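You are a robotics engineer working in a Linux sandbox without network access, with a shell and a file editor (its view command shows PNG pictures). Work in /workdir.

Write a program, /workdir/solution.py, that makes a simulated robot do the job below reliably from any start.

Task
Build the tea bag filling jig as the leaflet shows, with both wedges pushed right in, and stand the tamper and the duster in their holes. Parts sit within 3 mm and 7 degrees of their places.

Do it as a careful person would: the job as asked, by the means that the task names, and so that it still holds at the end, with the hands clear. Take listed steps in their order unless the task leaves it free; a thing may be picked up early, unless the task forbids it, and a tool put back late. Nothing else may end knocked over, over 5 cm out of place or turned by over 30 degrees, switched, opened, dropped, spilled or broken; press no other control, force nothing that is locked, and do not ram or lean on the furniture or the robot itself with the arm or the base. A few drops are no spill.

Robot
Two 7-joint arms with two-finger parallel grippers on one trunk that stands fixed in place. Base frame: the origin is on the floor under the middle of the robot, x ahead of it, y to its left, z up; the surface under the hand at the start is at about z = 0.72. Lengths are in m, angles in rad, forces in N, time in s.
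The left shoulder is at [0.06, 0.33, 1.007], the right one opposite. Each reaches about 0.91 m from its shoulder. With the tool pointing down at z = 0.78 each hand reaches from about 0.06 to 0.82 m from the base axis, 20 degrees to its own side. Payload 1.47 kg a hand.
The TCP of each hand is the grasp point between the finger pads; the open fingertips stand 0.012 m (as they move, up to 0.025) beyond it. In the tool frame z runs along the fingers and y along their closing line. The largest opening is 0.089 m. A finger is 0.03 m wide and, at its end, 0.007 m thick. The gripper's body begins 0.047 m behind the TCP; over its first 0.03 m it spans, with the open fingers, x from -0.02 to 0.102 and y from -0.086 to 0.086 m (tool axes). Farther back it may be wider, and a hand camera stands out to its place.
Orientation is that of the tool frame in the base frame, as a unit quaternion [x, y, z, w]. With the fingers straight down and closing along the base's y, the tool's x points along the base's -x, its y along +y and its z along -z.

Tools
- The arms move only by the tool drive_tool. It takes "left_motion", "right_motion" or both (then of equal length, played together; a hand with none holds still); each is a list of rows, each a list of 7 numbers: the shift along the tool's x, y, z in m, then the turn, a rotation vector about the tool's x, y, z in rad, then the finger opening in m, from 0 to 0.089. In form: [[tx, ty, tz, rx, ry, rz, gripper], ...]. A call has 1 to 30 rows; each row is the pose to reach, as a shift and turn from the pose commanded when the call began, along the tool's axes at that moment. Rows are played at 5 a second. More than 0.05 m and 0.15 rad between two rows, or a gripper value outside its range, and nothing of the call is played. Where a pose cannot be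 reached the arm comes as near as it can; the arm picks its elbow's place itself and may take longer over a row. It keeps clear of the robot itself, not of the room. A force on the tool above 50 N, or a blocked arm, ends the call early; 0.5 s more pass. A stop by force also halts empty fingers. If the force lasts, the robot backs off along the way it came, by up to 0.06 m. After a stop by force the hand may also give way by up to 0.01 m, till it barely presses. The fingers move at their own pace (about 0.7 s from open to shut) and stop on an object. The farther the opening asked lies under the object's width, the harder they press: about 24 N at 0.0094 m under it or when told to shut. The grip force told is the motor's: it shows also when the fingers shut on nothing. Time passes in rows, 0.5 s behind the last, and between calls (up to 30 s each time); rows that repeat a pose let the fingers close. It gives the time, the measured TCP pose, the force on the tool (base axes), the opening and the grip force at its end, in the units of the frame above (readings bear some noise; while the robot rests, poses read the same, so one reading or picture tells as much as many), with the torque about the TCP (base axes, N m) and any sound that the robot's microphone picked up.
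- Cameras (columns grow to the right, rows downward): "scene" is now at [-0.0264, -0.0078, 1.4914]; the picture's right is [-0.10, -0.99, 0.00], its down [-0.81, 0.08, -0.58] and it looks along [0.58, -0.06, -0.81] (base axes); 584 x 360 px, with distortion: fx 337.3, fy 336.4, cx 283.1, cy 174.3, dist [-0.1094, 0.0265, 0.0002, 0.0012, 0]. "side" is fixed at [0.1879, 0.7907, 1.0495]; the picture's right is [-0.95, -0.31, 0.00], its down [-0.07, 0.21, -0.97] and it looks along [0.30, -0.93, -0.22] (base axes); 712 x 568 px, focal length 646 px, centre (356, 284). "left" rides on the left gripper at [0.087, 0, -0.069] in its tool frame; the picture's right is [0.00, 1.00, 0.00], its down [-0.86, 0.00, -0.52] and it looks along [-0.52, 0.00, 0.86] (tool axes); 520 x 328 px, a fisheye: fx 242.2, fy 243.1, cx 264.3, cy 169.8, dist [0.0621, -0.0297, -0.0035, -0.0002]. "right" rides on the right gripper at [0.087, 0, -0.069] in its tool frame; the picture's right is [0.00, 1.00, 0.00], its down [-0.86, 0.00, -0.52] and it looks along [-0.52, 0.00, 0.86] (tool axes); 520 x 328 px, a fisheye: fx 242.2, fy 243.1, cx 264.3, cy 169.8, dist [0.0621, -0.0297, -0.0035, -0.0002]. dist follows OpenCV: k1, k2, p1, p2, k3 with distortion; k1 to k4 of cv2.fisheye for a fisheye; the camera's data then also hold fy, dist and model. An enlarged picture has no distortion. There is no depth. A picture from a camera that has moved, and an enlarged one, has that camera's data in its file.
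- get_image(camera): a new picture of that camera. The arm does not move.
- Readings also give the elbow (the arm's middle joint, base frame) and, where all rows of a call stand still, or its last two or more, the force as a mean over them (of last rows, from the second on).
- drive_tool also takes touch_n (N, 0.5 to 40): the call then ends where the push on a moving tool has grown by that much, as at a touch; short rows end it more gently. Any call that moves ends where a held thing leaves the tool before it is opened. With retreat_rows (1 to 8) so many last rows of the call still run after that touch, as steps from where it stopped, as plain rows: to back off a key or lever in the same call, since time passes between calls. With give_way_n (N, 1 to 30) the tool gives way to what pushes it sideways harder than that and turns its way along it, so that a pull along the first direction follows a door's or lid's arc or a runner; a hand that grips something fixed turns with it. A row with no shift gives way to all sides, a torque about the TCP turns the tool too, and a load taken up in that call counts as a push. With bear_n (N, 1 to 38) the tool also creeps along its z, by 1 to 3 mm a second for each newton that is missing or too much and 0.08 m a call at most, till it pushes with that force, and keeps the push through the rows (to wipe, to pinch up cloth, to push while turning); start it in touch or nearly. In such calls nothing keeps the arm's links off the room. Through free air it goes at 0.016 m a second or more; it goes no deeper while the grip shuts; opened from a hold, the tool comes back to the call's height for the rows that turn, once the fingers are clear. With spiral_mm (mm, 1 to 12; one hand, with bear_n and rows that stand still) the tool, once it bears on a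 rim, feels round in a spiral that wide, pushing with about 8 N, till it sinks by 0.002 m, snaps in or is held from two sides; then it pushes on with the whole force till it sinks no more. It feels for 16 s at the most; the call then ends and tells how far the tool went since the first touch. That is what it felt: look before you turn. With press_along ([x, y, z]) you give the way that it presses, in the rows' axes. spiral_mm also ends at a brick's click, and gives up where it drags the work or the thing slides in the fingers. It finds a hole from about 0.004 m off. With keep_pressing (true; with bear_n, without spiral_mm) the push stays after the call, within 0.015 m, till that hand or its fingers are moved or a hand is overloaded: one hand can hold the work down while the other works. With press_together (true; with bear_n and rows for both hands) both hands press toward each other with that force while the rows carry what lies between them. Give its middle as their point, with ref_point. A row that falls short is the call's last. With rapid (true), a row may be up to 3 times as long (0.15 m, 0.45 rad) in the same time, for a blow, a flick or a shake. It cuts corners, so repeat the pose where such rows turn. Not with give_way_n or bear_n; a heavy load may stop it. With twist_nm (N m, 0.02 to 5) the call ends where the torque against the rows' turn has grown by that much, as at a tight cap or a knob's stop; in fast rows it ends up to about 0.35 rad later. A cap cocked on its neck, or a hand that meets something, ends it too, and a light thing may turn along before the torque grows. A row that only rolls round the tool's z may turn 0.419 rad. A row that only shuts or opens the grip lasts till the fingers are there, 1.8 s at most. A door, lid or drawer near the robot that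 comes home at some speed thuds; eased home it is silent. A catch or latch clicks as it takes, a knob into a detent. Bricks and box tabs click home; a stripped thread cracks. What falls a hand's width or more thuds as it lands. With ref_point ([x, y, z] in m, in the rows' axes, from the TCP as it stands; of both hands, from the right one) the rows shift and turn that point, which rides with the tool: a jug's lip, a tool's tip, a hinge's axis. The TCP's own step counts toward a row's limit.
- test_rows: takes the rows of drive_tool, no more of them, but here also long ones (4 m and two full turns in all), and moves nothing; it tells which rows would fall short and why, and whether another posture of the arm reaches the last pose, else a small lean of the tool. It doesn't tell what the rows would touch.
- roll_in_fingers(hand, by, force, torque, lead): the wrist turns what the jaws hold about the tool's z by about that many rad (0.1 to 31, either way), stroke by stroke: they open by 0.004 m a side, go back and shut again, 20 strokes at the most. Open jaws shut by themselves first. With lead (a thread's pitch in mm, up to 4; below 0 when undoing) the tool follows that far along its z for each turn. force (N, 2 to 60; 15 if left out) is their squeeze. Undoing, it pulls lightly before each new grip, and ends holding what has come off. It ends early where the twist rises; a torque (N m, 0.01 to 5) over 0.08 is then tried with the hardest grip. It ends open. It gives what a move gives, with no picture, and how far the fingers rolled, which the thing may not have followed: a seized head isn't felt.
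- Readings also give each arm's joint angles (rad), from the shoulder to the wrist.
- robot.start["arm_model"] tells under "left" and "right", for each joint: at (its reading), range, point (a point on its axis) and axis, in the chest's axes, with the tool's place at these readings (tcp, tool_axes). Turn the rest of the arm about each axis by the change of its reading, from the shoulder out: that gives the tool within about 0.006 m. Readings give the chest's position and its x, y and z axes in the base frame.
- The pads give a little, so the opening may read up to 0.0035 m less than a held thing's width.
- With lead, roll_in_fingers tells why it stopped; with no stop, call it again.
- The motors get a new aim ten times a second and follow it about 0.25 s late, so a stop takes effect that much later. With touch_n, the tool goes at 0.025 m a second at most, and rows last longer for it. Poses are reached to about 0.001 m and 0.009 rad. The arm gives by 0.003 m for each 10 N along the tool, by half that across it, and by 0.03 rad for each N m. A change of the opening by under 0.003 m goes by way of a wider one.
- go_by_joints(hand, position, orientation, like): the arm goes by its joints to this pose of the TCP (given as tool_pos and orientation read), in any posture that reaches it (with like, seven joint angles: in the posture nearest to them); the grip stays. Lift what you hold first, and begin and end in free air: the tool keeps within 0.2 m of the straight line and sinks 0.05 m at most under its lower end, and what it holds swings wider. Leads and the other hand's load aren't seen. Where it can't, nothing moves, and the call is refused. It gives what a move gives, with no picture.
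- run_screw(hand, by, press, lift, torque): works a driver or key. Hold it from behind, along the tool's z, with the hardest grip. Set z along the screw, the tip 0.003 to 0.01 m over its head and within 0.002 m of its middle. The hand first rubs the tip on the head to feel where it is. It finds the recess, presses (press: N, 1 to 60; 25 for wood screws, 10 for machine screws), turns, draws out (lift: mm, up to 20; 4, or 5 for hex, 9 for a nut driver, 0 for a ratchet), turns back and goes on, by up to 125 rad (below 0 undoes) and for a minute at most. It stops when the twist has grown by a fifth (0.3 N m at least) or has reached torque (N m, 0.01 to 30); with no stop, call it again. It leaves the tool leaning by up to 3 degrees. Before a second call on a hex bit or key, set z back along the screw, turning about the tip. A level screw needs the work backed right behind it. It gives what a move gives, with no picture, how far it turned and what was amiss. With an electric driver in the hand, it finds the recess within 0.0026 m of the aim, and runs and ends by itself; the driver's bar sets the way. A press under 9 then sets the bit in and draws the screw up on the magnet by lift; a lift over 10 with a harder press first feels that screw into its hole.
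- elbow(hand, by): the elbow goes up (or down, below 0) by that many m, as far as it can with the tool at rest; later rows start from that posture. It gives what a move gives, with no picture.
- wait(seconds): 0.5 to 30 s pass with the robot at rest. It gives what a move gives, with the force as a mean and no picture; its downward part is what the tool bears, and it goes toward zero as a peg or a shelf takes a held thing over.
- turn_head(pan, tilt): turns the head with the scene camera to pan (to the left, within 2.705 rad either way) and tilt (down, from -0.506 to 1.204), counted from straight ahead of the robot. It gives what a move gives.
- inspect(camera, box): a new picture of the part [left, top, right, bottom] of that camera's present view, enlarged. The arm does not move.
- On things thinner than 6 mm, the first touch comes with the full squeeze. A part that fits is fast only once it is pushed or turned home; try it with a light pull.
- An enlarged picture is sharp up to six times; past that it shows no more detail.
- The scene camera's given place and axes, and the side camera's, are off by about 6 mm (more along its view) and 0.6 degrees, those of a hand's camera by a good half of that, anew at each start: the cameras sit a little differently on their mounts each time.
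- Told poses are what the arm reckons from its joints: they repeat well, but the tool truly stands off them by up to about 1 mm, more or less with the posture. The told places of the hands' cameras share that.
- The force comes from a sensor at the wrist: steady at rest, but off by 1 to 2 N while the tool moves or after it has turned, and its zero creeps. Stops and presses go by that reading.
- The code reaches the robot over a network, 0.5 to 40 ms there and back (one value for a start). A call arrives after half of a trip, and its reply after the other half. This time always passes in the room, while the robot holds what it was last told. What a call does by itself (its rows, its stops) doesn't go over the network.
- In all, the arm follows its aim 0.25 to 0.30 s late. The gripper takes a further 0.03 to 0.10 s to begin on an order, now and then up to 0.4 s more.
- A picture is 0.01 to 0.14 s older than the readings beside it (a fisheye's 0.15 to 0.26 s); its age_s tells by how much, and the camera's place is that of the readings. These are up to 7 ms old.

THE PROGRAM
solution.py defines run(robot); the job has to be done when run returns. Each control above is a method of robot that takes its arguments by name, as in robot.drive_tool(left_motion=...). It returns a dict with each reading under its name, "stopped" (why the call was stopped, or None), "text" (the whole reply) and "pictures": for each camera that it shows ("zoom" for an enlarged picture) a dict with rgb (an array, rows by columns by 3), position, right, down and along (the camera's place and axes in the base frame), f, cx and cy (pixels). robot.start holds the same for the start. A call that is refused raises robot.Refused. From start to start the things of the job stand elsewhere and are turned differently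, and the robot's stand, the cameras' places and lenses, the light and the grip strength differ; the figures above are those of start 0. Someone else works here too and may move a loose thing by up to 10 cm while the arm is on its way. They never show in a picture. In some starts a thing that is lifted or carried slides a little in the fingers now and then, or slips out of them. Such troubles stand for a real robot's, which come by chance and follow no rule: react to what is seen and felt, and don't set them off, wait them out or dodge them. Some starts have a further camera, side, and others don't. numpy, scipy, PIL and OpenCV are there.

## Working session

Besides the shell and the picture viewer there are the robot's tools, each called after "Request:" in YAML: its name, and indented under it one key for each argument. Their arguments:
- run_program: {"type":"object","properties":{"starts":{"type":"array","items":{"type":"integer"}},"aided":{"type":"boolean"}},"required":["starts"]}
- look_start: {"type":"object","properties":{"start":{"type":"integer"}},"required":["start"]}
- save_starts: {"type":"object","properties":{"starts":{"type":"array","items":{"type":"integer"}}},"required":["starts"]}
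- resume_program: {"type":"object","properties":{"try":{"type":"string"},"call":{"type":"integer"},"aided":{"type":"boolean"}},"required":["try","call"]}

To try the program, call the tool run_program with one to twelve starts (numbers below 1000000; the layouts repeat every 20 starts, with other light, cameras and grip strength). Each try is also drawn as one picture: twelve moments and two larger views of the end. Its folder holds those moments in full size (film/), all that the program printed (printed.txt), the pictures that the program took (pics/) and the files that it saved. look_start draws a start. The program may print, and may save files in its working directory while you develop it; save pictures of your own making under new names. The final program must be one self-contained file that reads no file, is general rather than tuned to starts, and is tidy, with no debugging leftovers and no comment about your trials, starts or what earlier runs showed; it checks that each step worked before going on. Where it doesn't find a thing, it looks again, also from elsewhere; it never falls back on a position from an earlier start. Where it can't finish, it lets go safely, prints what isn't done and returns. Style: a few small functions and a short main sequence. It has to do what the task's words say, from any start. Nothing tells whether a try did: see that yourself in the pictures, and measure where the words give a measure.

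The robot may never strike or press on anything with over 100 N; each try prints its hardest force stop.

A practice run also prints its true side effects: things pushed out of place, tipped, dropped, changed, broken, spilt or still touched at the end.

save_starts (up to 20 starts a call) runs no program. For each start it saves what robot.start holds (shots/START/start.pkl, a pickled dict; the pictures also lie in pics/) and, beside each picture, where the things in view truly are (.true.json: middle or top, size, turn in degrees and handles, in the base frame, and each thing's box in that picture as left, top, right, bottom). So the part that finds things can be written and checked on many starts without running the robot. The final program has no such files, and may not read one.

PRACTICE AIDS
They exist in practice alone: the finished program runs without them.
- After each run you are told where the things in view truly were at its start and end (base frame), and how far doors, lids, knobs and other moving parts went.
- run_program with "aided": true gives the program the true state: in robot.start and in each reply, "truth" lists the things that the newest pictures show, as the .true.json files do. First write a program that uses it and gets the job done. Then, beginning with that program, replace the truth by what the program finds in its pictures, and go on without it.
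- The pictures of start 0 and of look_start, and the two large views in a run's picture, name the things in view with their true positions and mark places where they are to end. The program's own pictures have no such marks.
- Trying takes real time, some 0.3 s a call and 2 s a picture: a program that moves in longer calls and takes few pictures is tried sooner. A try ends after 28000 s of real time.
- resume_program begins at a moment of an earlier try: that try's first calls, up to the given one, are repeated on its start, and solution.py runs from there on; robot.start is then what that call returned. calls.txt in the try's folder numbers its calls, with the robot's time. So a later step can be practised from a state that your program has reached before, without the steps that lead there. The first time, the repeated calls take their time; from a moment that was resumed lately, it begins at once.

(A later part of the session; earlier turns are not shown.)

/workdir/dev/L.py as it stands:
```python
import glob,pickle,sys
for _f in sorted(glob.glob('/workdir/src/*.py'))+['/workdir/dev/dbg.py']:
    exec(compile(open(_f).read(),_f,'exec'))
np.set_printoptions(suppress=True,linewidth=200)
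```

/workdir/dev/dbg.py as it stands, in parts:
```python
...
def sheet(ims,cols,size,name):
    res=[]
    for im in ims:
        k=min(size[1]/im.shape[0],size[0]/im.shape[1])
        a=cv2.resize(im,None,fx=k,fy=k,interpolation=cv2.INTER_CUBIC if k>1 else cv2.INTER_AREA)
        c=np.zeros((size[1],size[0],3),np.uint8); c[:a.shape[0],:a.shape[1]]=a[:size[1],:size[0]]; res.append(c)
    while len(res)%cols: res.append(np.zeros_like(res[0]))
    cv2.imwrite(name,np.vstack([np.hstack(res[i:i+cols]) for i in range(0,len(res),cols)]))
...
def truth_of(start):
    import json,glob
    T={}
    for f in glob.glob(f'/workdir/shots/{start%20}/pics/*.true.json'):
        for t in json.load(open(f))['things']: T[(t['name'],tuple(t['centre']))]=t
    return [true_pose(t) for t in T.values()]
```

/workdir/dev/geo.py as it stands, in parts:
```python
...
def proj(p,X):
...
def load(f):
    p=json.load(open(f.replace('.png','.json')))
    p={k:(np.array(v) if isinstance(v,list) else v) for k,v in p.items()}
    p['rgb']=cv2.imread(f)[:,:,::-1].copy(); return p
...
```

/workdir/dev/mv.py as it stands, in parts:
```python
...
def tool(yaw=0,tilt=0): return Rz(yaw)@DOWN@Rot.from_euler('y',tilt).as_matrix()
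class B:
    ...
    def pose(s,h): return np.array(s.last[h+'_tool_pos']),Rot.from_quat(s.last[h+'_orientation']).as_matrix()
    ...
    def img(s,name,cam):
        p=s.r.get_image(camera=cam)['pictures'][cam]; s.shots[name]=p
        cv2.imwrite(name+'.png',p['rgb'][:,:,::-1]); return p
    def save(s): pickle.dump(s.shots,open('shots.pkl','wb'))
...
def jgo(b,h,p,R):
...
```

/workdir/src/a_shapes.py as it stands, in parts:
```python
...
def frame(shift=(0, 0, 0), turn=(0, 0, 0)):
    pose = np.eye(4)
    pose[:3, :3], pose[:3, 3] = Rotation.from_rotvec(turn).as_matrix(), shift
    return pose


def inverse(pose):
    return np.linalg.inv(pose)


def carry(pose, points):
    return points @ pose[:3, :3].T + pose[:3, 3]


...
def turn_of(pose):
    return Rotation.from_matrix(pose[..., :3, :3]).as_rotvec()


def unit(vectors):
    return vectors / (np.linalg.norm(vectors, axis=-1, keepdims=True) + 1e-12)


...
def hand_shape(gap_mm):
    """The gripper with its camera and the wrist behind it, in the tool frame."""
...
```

View /workdir/v/m.png

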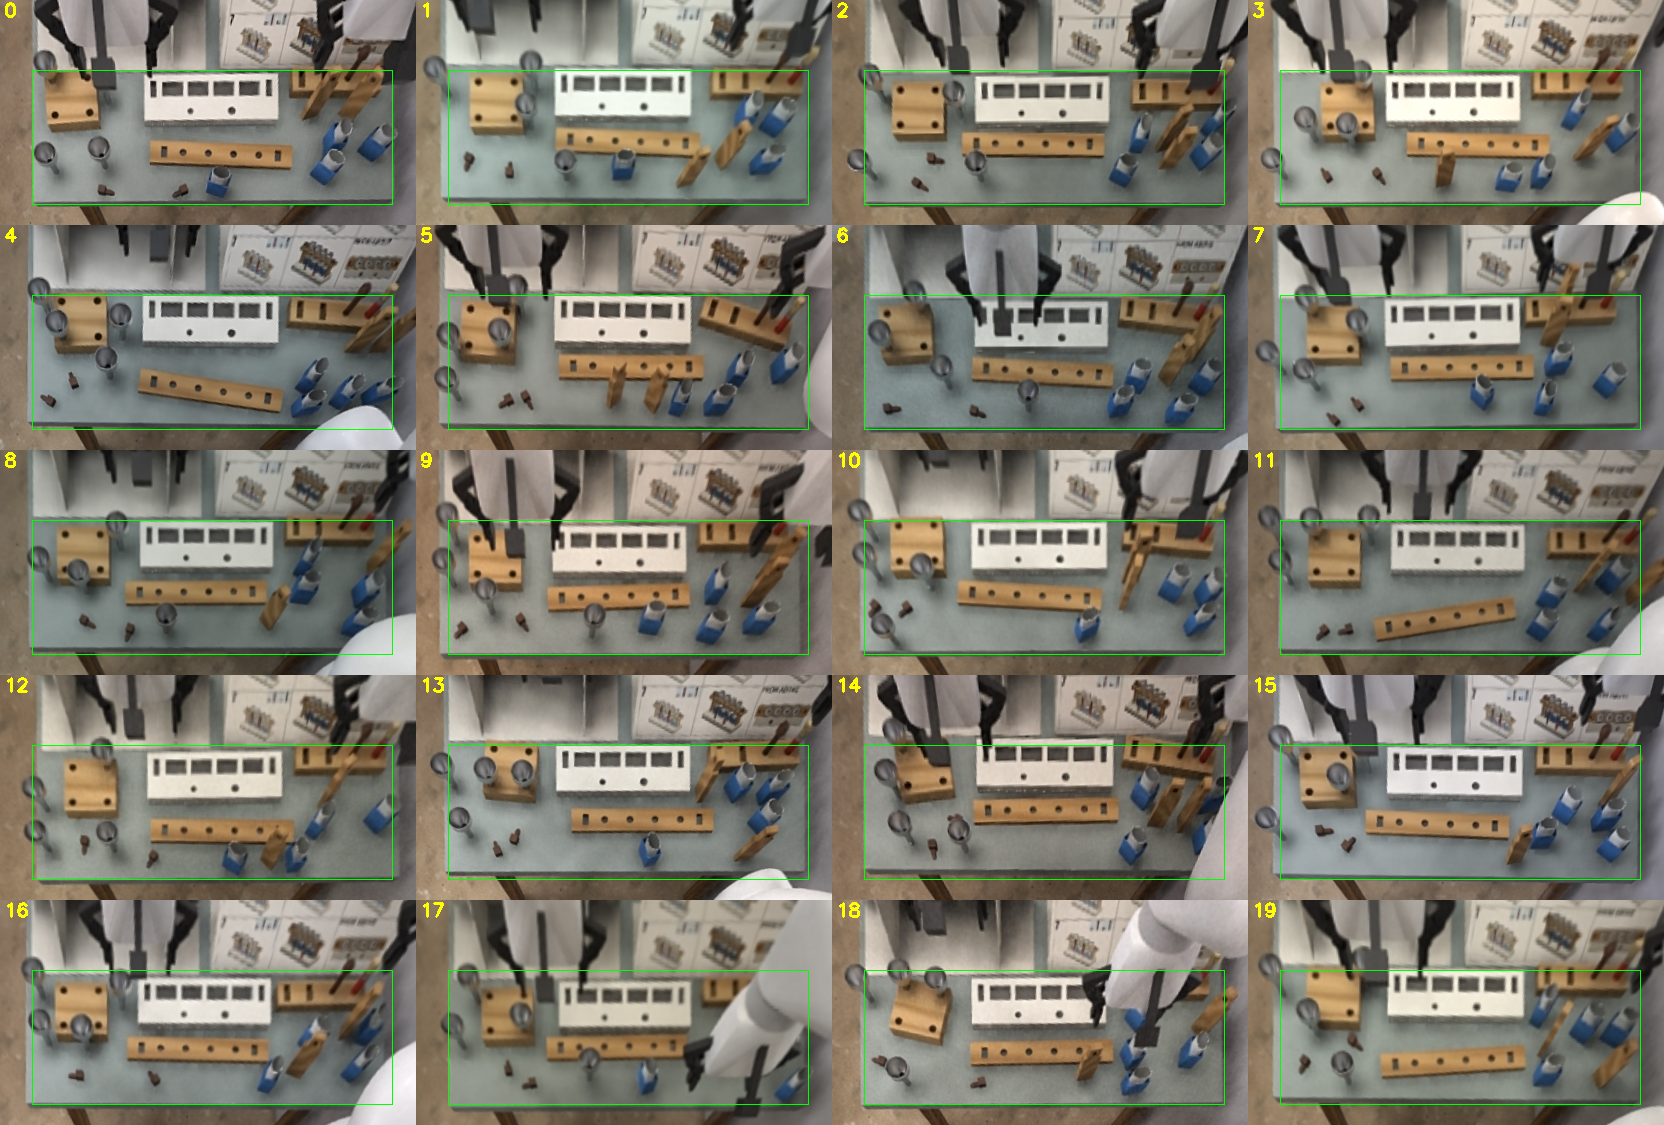

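```bash
cd /workdir; cat > dev/t2.py <<'EOF'
from L import *
for s in range(20):
    T=truth_of(s); b=[p for k,p in T if k=='base'][0]
    print(s,b[:2,3],' '.join(f"{k[0]}({(p[0,3]-b[0,3])*1000:.0f},{(p[1,3]-b[1,3])*1000:.0f},{turn_of(p)[2]/DEG:.0f})" for k,p in T if p[1,3]-b[1,3]<-0.385))
    d=pickle.load(open(f'shots/{s}/start.pkl','rb'))
    print('     R',d['right_tool_pos'],np.round(d['right_joint angles'],1),'L',d['left_tool_pos'],np.round(d['left_joint angles'],1))
EOF
python dev/t2.py
cat dev/mv.py > solution.py; cat >> solution.py <<'EOF'
def run(robot):
    b=B(robot)
    def snap(n,cam):
        p=b.img(n,cam); p['q']={h:np.array(b.last[h+'_joint angles']) for h in ('left','right')}; p['model_']=robot.start['arm_model']
    jgo(b,'left',[0.30,0.40,1.0],tool(1.0))
    jgo(b,'right',[0.55,-0.33,0.93],tool(-1.57))
    b.last=robot.turn_head(pan=-0.6,tilt=0.65); snap('a','scene')
    jgo(b,'left',[0.40,0.20,0.90],tool(1.57,0))
    snap('b','side')
    jgo(b,'left',[0.2,0.50,1.0],tool(1.0))
    jgo(b,'right',[0.35,0.08,0.88],tool(0.0))
    snap('c','side')
    b.last=robot.turn_head(pan=0,tilt=0.9); snap('d','scene')
    jgo(b,'right',[0.6,-0.2,0.9],tool(-1.57))
    snap('e','side')
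    b.save()
    h='right'
    cp,cR=np.array([0.6,-0.2,0.9]),tool(-1.57)
    def show(tag):
        p,R=b.pose(h); print(tag,np.round((p-cp)*1000,1),np.round(Rot.from_matrix(R@cR.T).as_rotvec()*1000,0),b.last['right_wrist_force'],np.round(b.last['right_joint angles'],2)[2],round(b.last['clock'],1))
    show('start')
    for d in [(0,0,-30),(0,0,0),(1,0,0),(1,0,0),(-1,0,0),(-.5,0,0),(0,.5,0),(0,.5,0),(0,-.5,0),(0,0,10),(0,0,-10),(-40,40,0),(-40,40,0),(0,0,10),(0,0,-10)]:
        d=np.array(d)/1000; cp=cp+d
        n=2 if np.linalg.norm(d)>0.04 else 1
        b.last=robot.drive_tool(right_motion=[[*map(float,cR.T@d*(k+1)/n),0,0,0,0.089] for k in range(n)]); show(str(d*1000))
        b.last=robot.wait(seconds=0.5); show('   w')
    print(b.last['pictures'].keys())
EOF
```

```text
0 [ 0.59  -0.115] h(-122,-393,53)
     R [0.3779, -0.2671, 1.0674] [ 0.9 -0.6 -0.5  2.2 -0.3  1.5 -2.6] L [0.3864, 0.0658, 1.0547] [ 0.7 -0.2 -0.   2.  -0.   1.3 -2.5]
1 [ 0.59  -0.115] d(29,-403,-90)
     R [0.493, -0.3168, 0.9712] [ 1.5 -0.5 -1.3  2.1 -0.5  1.2 -2.7] L [0.4519, 0.1017, 1.0405] [ 0.5 -0.1  0.   1.9  0.   1.3 -2.6]
2 [ 0.59  -0.015] h(-134,-393,-146) h(-55,-421,134) d(19,-409,-90)
     R [0.4132, -0.2081, 1.0269] [ 0.5 -0.4 -0.1  2.2 -0.   1.3 -2.8] L [0.4512, 0.1026, 1.0056] [ 0.5 -0.1  0.   2.   0.   1.2 -2.6]
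3 [ 0.59  -0.115] h(-94,-401,34)
     R [0.4597, -0.4459, 1.0237] [-1.2 -0.3  0.8  2.1  0.2  1.3  2.7] L [0.3866, 0.0616, 1.0603] [ 0.6 -0.2  0.   2.   0.   1.4 -2.5]
4 [ 0.54  -0.165] h(-175,-403,101) u(-54,-417,-179)
     R [0.3829, -0.5242, 0.9998] [-1.  -0.4  0.4  2.3  0.2  1.2  2.5] L [0.4619, -0.029, 1.0013] [ 0.7  0.2  0.1  1.7 -0.   1.3 -2.4]
5 [ 0.64  -0.115] 
     R [0.4066, -0.3462, 1.0375] [-1.1 -0.7  0.8  2.2  0.5  1.4  2.6] L [0.4538, 0.0872, 1.0091] [ 0.5 -0.   0.1  2.   0.   1.2 -2.6]
6 [ 0.64  -0.015] h(-137,-396,58)
     R [0.445, -0.363, 1.0676] [-1.2 -0.6  0.9  2.1  0.4  1.5  2.7] L [0.4603, 0.0479, 0.9712] [ 0.4  0.1  0.2  2.  -0.   1.1 -2.5]
7 [ 0.59  -0.015] 
     R [0.4624, -0.208, 0.9832] [ 0.7 -0.2 -0.4  2.2 -0.1  1.1 -2.8] L [0.4416, 0.1388, 1.0037] [ 0.6 -0.2 -0.1  2.1 -0.   1.2 -2.7]
8 [ 0.59  -0.115] h(-116,-388,10) u(-42,-416,-89)
     R [0.4337, -0.3953, 1.0229] [-1.2 -0.5  0.8  2.2  0.4  1.3  2.6] L [0.4625, 0.0177, 1.0377] [ 0.4  0.1  0.2  1.7 -0.   1.3 -2.5]
9 [ 0.69  -0.165] 
     R [0.4163, -0.3528, 1.0494] [-1.  -0.6  0.7  2.2  0.4  1.4  2.7] L [0.4609, 0.0388, 1.0093] [ 0.5  0.1  0.1  1.8 -0.   1.2 -2.5]
10 [ 0.64  -0.015] h(-114,-403,21) d(15,-392,-96)
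     R [0.4215, -0.1909, 1.0392] [ 0.7 -0.3 -0.2  2.1 -0.1  1.3 -2.7] L [0.5952, 0.1308, 0.9651] [-0.1  0.4  0.6  1.6 -0.2  1.2 -2.6]
11 [ 0.59  -0.165] u(-105,-433,-85) d(18,-413,-90)
     R [0.401, -0.4879, 1.0369] [-1.2 -0.4  0.6  2.2  0.3  1.3  2.5] L [0.4597, -0.0529, 0.994] [ 0.7  0.3  0.1  1.6 -0.   1.2 -2.4]
12 [ 0.59  -0.065] h(-108,-395,41)
     R [0.3841, -0.2579, 1.0548] [ 0.7 -0.5 -0.4  2.3 -0.2  1.4 -2.7] L [0.4578, 0.0684, 1.0135] [ 0.5 -0.   0.1  1.9 -0.   1.2 -2.6]
13 [ 0.54  -0.115] d(39,-400,-88)
     R [0.3736, -0.3912, 1.0681] [-1.  -0.7  0.6  2.2  0.4  1.5  2.6] L [0.4622, 0.0225, 1.0405] [ 0.4  0.1  0.2  1.7 -0.   1.3 -2.5]
14 [ 0.64  -0.015] h(-86,-396,104)
     R [0.3832, -0.2598, 1.068] [-1.  -0.9  0.8  2.2  0.6  1.6  2.7] L [0.4428, 0.1343, 0.9992] [ 0.7 -0.2 -0.2  2.1 -0.   1.2 -2.6]
15 [ 0.59  -0.015] 
     R [0.4936, -0.2679, 0.9871] [ 0.8 -0.2 -0.7  2.1 -0.1  1.2 -2.9] L [0.3801, 0.0954, 1.0699] [ 0.9 -0.3 -0.2  2.  -0.1  1.4 -2.5]
16 [ 0.64  -0.165] h(-66,-403,-15)
     R [0.4591, -0.4472, 1.0266] [-1.4 -0.4  0.9  2.1  0.3  1.3  2.6] L [0.4971, -0.0125, 0.984] [ 0.4  0.3  0.3  1.6 -0.1  1.2 -2.4]
17 [ 0.64  -0.115] h(-206,-405,-44)
     R [0.3048, -0.2465, 0.9829] [ 0.8 -0.8 -0.3  2.6 -0.3  1.3 -2.5] L [0.4612, 0.0385, 0.9964] [ 0.4  0.1  0.2  1.9 -0.   1.2 -2.5]
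18 [ 0.54  -0.065] u(-64,-396,-58)
     R [0.3413, -0.1933, 0.9739] [ 0.8 -0.6 -0.3  2.5 -0.2  1.2 -2.5] L [0.4542, 0.0891, 1.0273] [ 0.5 -0.1  0.   1.9  0.   1.3 -2.6]
19 [ 0.64  -0.115] 
     R [0.4663, -0.4392, 0.9635] [-1.2 -0.3  0.9  2.2  0.2  1.1  2.7] L [0.391, 0.0251, 1.0674] [-0.6  0.9  2.   1.8 -0.8  1.8 -1.7]
```

Request:
run_program:
  starts: [0]

```text
start 0: the program ran to its end; ended at 45 s after 43 calls; force stops 0; side effects: none; picture: runs/005_start0/film.png
truly, at the start (base frame, m): jig base middle [0.59, -0.115, 0.732], turned -90.0 degrees; bag holder middle [0.378, -0.13, 0.757], turned 71.0 degrees; bag holder middle [0.468, -0.508, 0.757], turned 53.0 degrees; bag holder middle [0.48, -0.412, 0.757], turned 1.0 degrees; bag holder middle [0.411, -0.39, 0.757], turned -128.0 degrees; upright middle [0.555, -0.452, 0.783], turned -43.0 degrees; upright middle [0.56, -0.361, 0.783], turned -163.0 degrees; funnel bar middle [0.46, -0.14, 0.726], turned -93.0 degrees; locking wedge middle [0.368, -0.038, 0.729], turned -65.0 degrees; locking wedge middle [0.372, 0.143, 0.729], turned 78.0 degrees; leaf funnel middle [0.436, 0.147, 0.757], turned -40.0 degrees; leaf funnel middle [0.629, 0.268, 0.761], turned -86.0 degrees; leaf funnel middle [0.598, 0.138, 0.757], turned 79.0 degrees; leaf funnel middle [0.425, 0.27, 0.757], turned -105.0 degrees; leaf tamper middle [0.632, -0.445, 0.771], turned -90.0 degrees; leaf duster middle [0.632, -0.5, 0.772], turned -90.0 degrees
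truly, at the end (base frame, m): jig base middle [0.59, -0.115, 0.732], turned -90.0 degrees; bag holder middle [0.378, -0.13, 0.757], turned 71.0 degrees; bag holder middle [0.468, -0.508, 0.757], turned 53.0 degrees; bag holder middle [0.48, -0.412, 0.757], turned 1.0 degrees; bag holder middle [0.411, -0.39, 0.757], turned -128.0 degrees; upright middle [0.555, -0.452, 0.783], turned -43.0 degrees; upright middle [0.56, -0.361, 0.783], turned -163.0 degrees; funnel bar middle [0.46, -0.14, 0.726], turned -93.0 degrees; locking wedge middle [0.368, -0.038, 0.729], turned -65.0 degrees; locking wedge middle [0.372, 0.143, 0.729], turned 78.0 degrees; leaf funnel middle [0.436, 0.147, 0.757], turned -40.0 degrees; leaf funnel middle [0.629, 0.268, 0.761], turned -86.0 degrees; leaf funnel middle [0.598, 0.138, 0.757], turned 79.0 degrees; leaf funnel middle [0.425, 0.27, 0.757], turned -105.0 degrees; leaf tamper middle [0.632, -0.445, 0.771], turned -90.0 degrees; leaf duster middle [0.632, -0.5, 0.772], turned -90.0 degrees
2 -0.3] [-0.0018 -0.001   0.0033] None dt 2.9
jgo right [0.35 0.08 0.88] like [ 0.96  0.21  0.    2.05 -0.    0.89 -2.19] 0.0 got [ 0.91  0.21  0.05  2.05 -0.02  0.89 -2.17] err [ 0.8 -0.6  0.3] [-0.002 -0.004 -0.002] None dt 2.6
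jgo right [ 0.6 -0.2  0.9] like [ 0.24  0.35  0.    1.79 -0.    1.01 -1.34] 0.0 got [ 0.22  0.35  0.02  1.78 -0.    1.01 -1.34] err [ 0.7 -1.3 -0.1] [0.0014 0.0042 0.002 ] None dt 2.0
start [ 0.7 -1.3 -0.1] [1. 4. 2.] [0.2, 0.5, 0.0] 0.02 16.3
[  0.   0. -30.] [0.5 0.2 0.5] [ 1. -4.  1.] [0.0, 0.3, -0.1] 0.02 17.9
   w [0.5 0.2 0.5] [ 1. -4.  1.] [-0.2, 0.2, 0.0] 0.02 18.9
[0. 0. 0.] [0.5 0.2 0.5] [ 1. -4.  1.] [-0.2, 0.2, 0.1] 0.02 20.5
   w [0.5 0.2 0.5] [ 1. -4.  1.] [-0.3, 0.2, 0.1] 0.02 21.5
[1. 0. 0.] [-0.5  0.2  0.5] [ 1. -4.  1.] [-0.2, 0.2, 0.1] 0.02 22.3
   w [-0.5  0.2  0.5] [ 1. -4.  1.] [-0.1, 0.1, 0.0] 0.02 23.3
[1. 0. 0.] [-0.7  0.3  0.3] [ 1. -4.  1.] [-0.2, 0.2, 0.2] 0.02 24.1
   w [-0.7  0.3  0.3] [ 1. -4.  1.] [-0.3, 0.2, 0.0] 0.02 25.1
[-1.  0.  0.] [0.3 0.3 0.3] [ 1. -4.  1.] [-0.2, 0.2, 0.1] 0.02 25.9
   w [0.3 0.3 0.3] [ 1. -4.  1.] [-0.2, 0.2, 0.1] 0.02 26.9
[-0.5  0.   0. ] [-0.1  0.2  0.3] [ 1. -4.  1.] [-0.1, 0.3, 0.1] 0.02 27.7
   w [0.  0.2 0.4] [ 1. -4.  1.] [-0.1, 0.3, 0.0] 0.02 28.7
[0.  0.5 0. ] [ 0.  -0.3  0.4] [ 1. -4.  1.] [-0.1, 0.2, 0.1] 0.02 29.5
   w [ 0.  -0.3  0.4] [ 1. -4.  1.] [-0.1, 0.3, 0.0] 0.02 30.5
[0.  0.5 0. ] [0.  0.4 0.6] [ 1. -4.  2.] [-0.1, 0.3, 0.1] 0.02 31.3
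   w [0.  0.2 0.6] [ 1. -4.  2.] [-0.1, 0.3, 0.0] 0.02 32.3
[ 0.  -0.5  0. ] [-0.1 -0.6  0.6] [ 1. -4.  2.] [-0.1, 0.4, 0.0] 0.02 33.1
   w [-0.1 -0.4  0.7] [ 1. -4.  2.] [-0.2, 0.3, 0.0] 0.02 34.1
[ 0.  0. 10.] [-0.5 -0.2 -0.3] [ 1. -4.  2.] [-0.1, 0.4, -0.3] 0.02 34.9
   w [-0.3 -0.2 -0.3] [ 1. -4.  2.] [-0.1, 0.3, -0.2] 0.02 35.9
[  0.   0. -10.] [-0.1 -0.2  0.7] [ 1. -4.  2.] [-0.1, 0.2, 0.1] 0.02 36.7
   w [-0.2 -0.2  0.6] [ 1. -4.  2.] [-0.2, 0.2, 0.0] 0.02 37.7
[-40.  40.   0.] [ 0.  -0.3  0.6] [ 0. -6.  2.] [-0.1, -0.2, -0.1] 0.05 38.7
   w [-0.1 -0.3  0.1] [ 1. -4.  2.] [-0.2, 0.4, 0.0] 0.05 39.7
[-40.  40.   0.] [-0.2 -0.6  0.4] [ 0. -6.  2.] [-0.1, 0.2, 0.4] 0.09 40.6
   w [ 0.  -0.6  0.3] [ 1. -4.  2.] [-0.2, 0.3, 0.0] 0.09 41.7
[ 0.  0. 10.] [-0.7  0.3 -0.6] [ 1. -4.  2.] [-0.2, 0.4, 0.0] 0.09 42.4
   w [-0.4  0.2 -0.6] [ 1. -4.  2.] [-0.2, 0.4, 0.0] 0.09 43.5
[  0.   0. -10.] [ 0.2 -0.8 -0.1] [ 1. -4.  2.] [0.0, 0.1, 0.2] 0.09 44.2
   w [ 0.  -0.8 -0.1] [ 1. -4.  2.] [0.0, 0.2, 0.2] 0.09 45.3
dict_keys([])
```

```bash
cd /workdir; cat > src/c_arm.py <<'EOF'

# ---------------------------------------------------------------- the arms' joints

class Joints:
    """Kinematics of one arm, for many postures at once; solutions keep the elbow upright."""

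    def __init__(self, model, chest):
        self.points, self.axes = np.array(model["point"]) + chest, unit(np.array(model["axis"]))
        self.zero, self.limits = np.array(model["at"]), np.array(model["range"])
        self.tool = np.eye(4)
        self.tool[:3] = np.column_stack([*model["tool_axes"], np.array(model["tcp"]) + chest])
        self.side = np.sign(self.points[0, 1])

    def forward(self, angles):
        """Tool poses, and the points and directions of the joints' axes."""
        pose, points, axes = np.tile(np.eye(4), (len(angles), 1, 1)), [], []
        for point, axis, turn in zip(self.points, self.axes, (angles - self.zero).T):
            points.append(pose[:, :3, :3] @ point + pose[:, :3, 3])
            axes.append(pose[:, :3, :3] @ axis)
            step = np.tile(np.eye(4), (len(angles), 1, 1))
            step[:, :3, :3] = Rotation.from_rotvec(turn[:, None] * axis).as_matrix()
            step[:, :3, 3] = point - step[:, :3, :3] @ point
            pose = pose @ step
        return pose @ self.tool, np.stack(points, 1), np.stack(axes, 1)

    def solve(self, poses):
        """Joint angles for the poses, and how awkward each is (infinite where it is out of reach)."""
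        angles, free = np.tile([0, 0, 0, 1.6, 0, 1.4, 0.0], (len(poses), 1)), [0, 1, 3, 4, 5, 6]
        out = poses[:, :3, 3] - 0.2 * poses[:, :3, 2] - self.points[0]
        angles[:, 0] = -self.side * np.arctan2(out[:, 1], out[:, 0])
        now, _, axes = self.forward(angles)
        angles[:, 6] = np.arctan2(np.sum(np.cross(now[:, :3, 1], poses[:, :3, 1]) * axes[:, 6], axis=1),
                                  np.sum(now[:, :3, 1] * poses[:, :3, 1], axis=1))
        for _ in range(22):
            now, points, axes = self.forward(angles)
            error = np.c_[poses[:, :3, 3] - now[:, :3, 3], 0.3 * turn_of(poses @ inverse(now))]
            slopes = np.concatenate([np.cross(axes, now[:, None, :3, 3] - points), 0.3 * axes], axis=2)[:, free]
            step = np.linalg.solve(slopes @ slopes.transpose(0, 2, 1) + 2e-4 * np.eye(6), slopes @ error[..., None])
            angles[:, free] += step[..., 0] * np.minimum(1, 0.35 / (np.abs(step).max(axis=1) + 1e-9))
        angles[:, 6] = (angles[:, 6] + np.pi) % (2 * np.pi) - np.pi
        room = np.minimum(angles - self.limits[:, 0], self.limits[:, 1] - angles)
        slack = np.c_[room[:, 6] - 0.15, room[:, 3] - 0.1, angles[:, 3] - 0.75, angles[:, 5] - 0.2,
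                      1.9 - np.abs(angles[:, 4])]
        reached = (np.linalg.norm(error, axis=1) < 2 * MM) & (slack.min(axis=1) > 0)
        return angles, np.where(reached, np.sum(np.maximum(0, 1 - slack / 0.4) ** 2, axis=1), np.inf)

    def balls(self, angles):
        """Centres of balls of radius LINK_RADIUS that cover the links."""
        _, points, axes = self.forward(angles)
        shoulder, elbow, wrist, flange = (points[:, k] for k in (1, 3, 4, 6))
        bend = wrist + axes[:, 4] * np.sum((elbow - wrist) * axes[:, 4], axis=1, keepdims=True)
        centres = [a + (b - a) * t for a, b in ((shoulder, elbow), (bend, wrist)) for t in np.linspace(0.1, 1, 6)]
        centres += [elbow + side * 0.045 * axes[:, 3] for side in (-1, 1)]
        centres += [wrist - 0.05 * self.side * axes[:, 5], flange]
        centres += [flange + axes[:, 6] * np.sum((wrist - flange) * axes[:, 6], axis=1, keepdims=True) * t for t in (0.5, 1.1)]
        return np.stack(centres, 1)


LINK_RADIUS = 0.05
EOF
cat > dev/t3.py <<'EOF'
from L import *
import geo
S=pickle.load(open('runs/005_start0/shots.pkl','rb'))
ims=[]
for n in 'abcd':
    p=S[n]; k=2 if n in 'ad' else 1.3
    im=cv2.resize(p['rgb'][:,:,::-1],None,fx=k,fy=k,interpolation=cv2.INTER_CUBIC)
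    for h in ('left','right'):
        J=Joints(p['model_'][h],np.array([0,0,1.007])); q=p['q'][h][None]
        for i,c in enumerate(J.balls(q)[0]):
            d=(c-p['position'])@p['along']
            if d<0.25: continue
            uv=geo.proj(p,c)*k
            if np.abs(uv).max()<3000:
                cv2.circle(im,tuple(int(x) for x in uv),int(k*p['f']*0.05/d),(0,200,0) if i!=14 else (0,0,255),1,cv2.LINE_AA)
        T=J.forward(q)[0][0]
        for uv in geo.proj(p,carry(T,hand_shape(89).skin))*k:
            if np.abs(uv).max()<3000: cv2.circle(im,tuple(int(x) for x in uv),0,(255,0,255),-1)
    ims.append(im)
sheet(ims,2,(900,600),'v/m.png')
J=Joints(p['model_']['right'],np.array([0,0,1.007]))
print(J.balls(np.array([[0.82,-0.7,-0.94,2.64,-0.67,0.78,-3.03]]))[0][[5,6,12,13]])
t=time.time(); print(J.solve(np.array([frame((0.6,-0.2,0.9),Z*-1.57)@frame(turn=Y*np.pi)]*300))[0][0],time.time()-t)
EOF
python dev/t3.py
```

```text
[[-0.02162653 -0.47963289  1.25100095]
 [ 0.05104738 -0.50167092  1.28868312]
 [-0.02118126 -0.51806166  1.22759089]
 [-0.02207179 -0.44120412  1.27441102]]
[ 0.23638829  0.34584509  0.          1.79037687 -0.00003589  1.00532333 -1.33515728] 0.06511402130126953
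```

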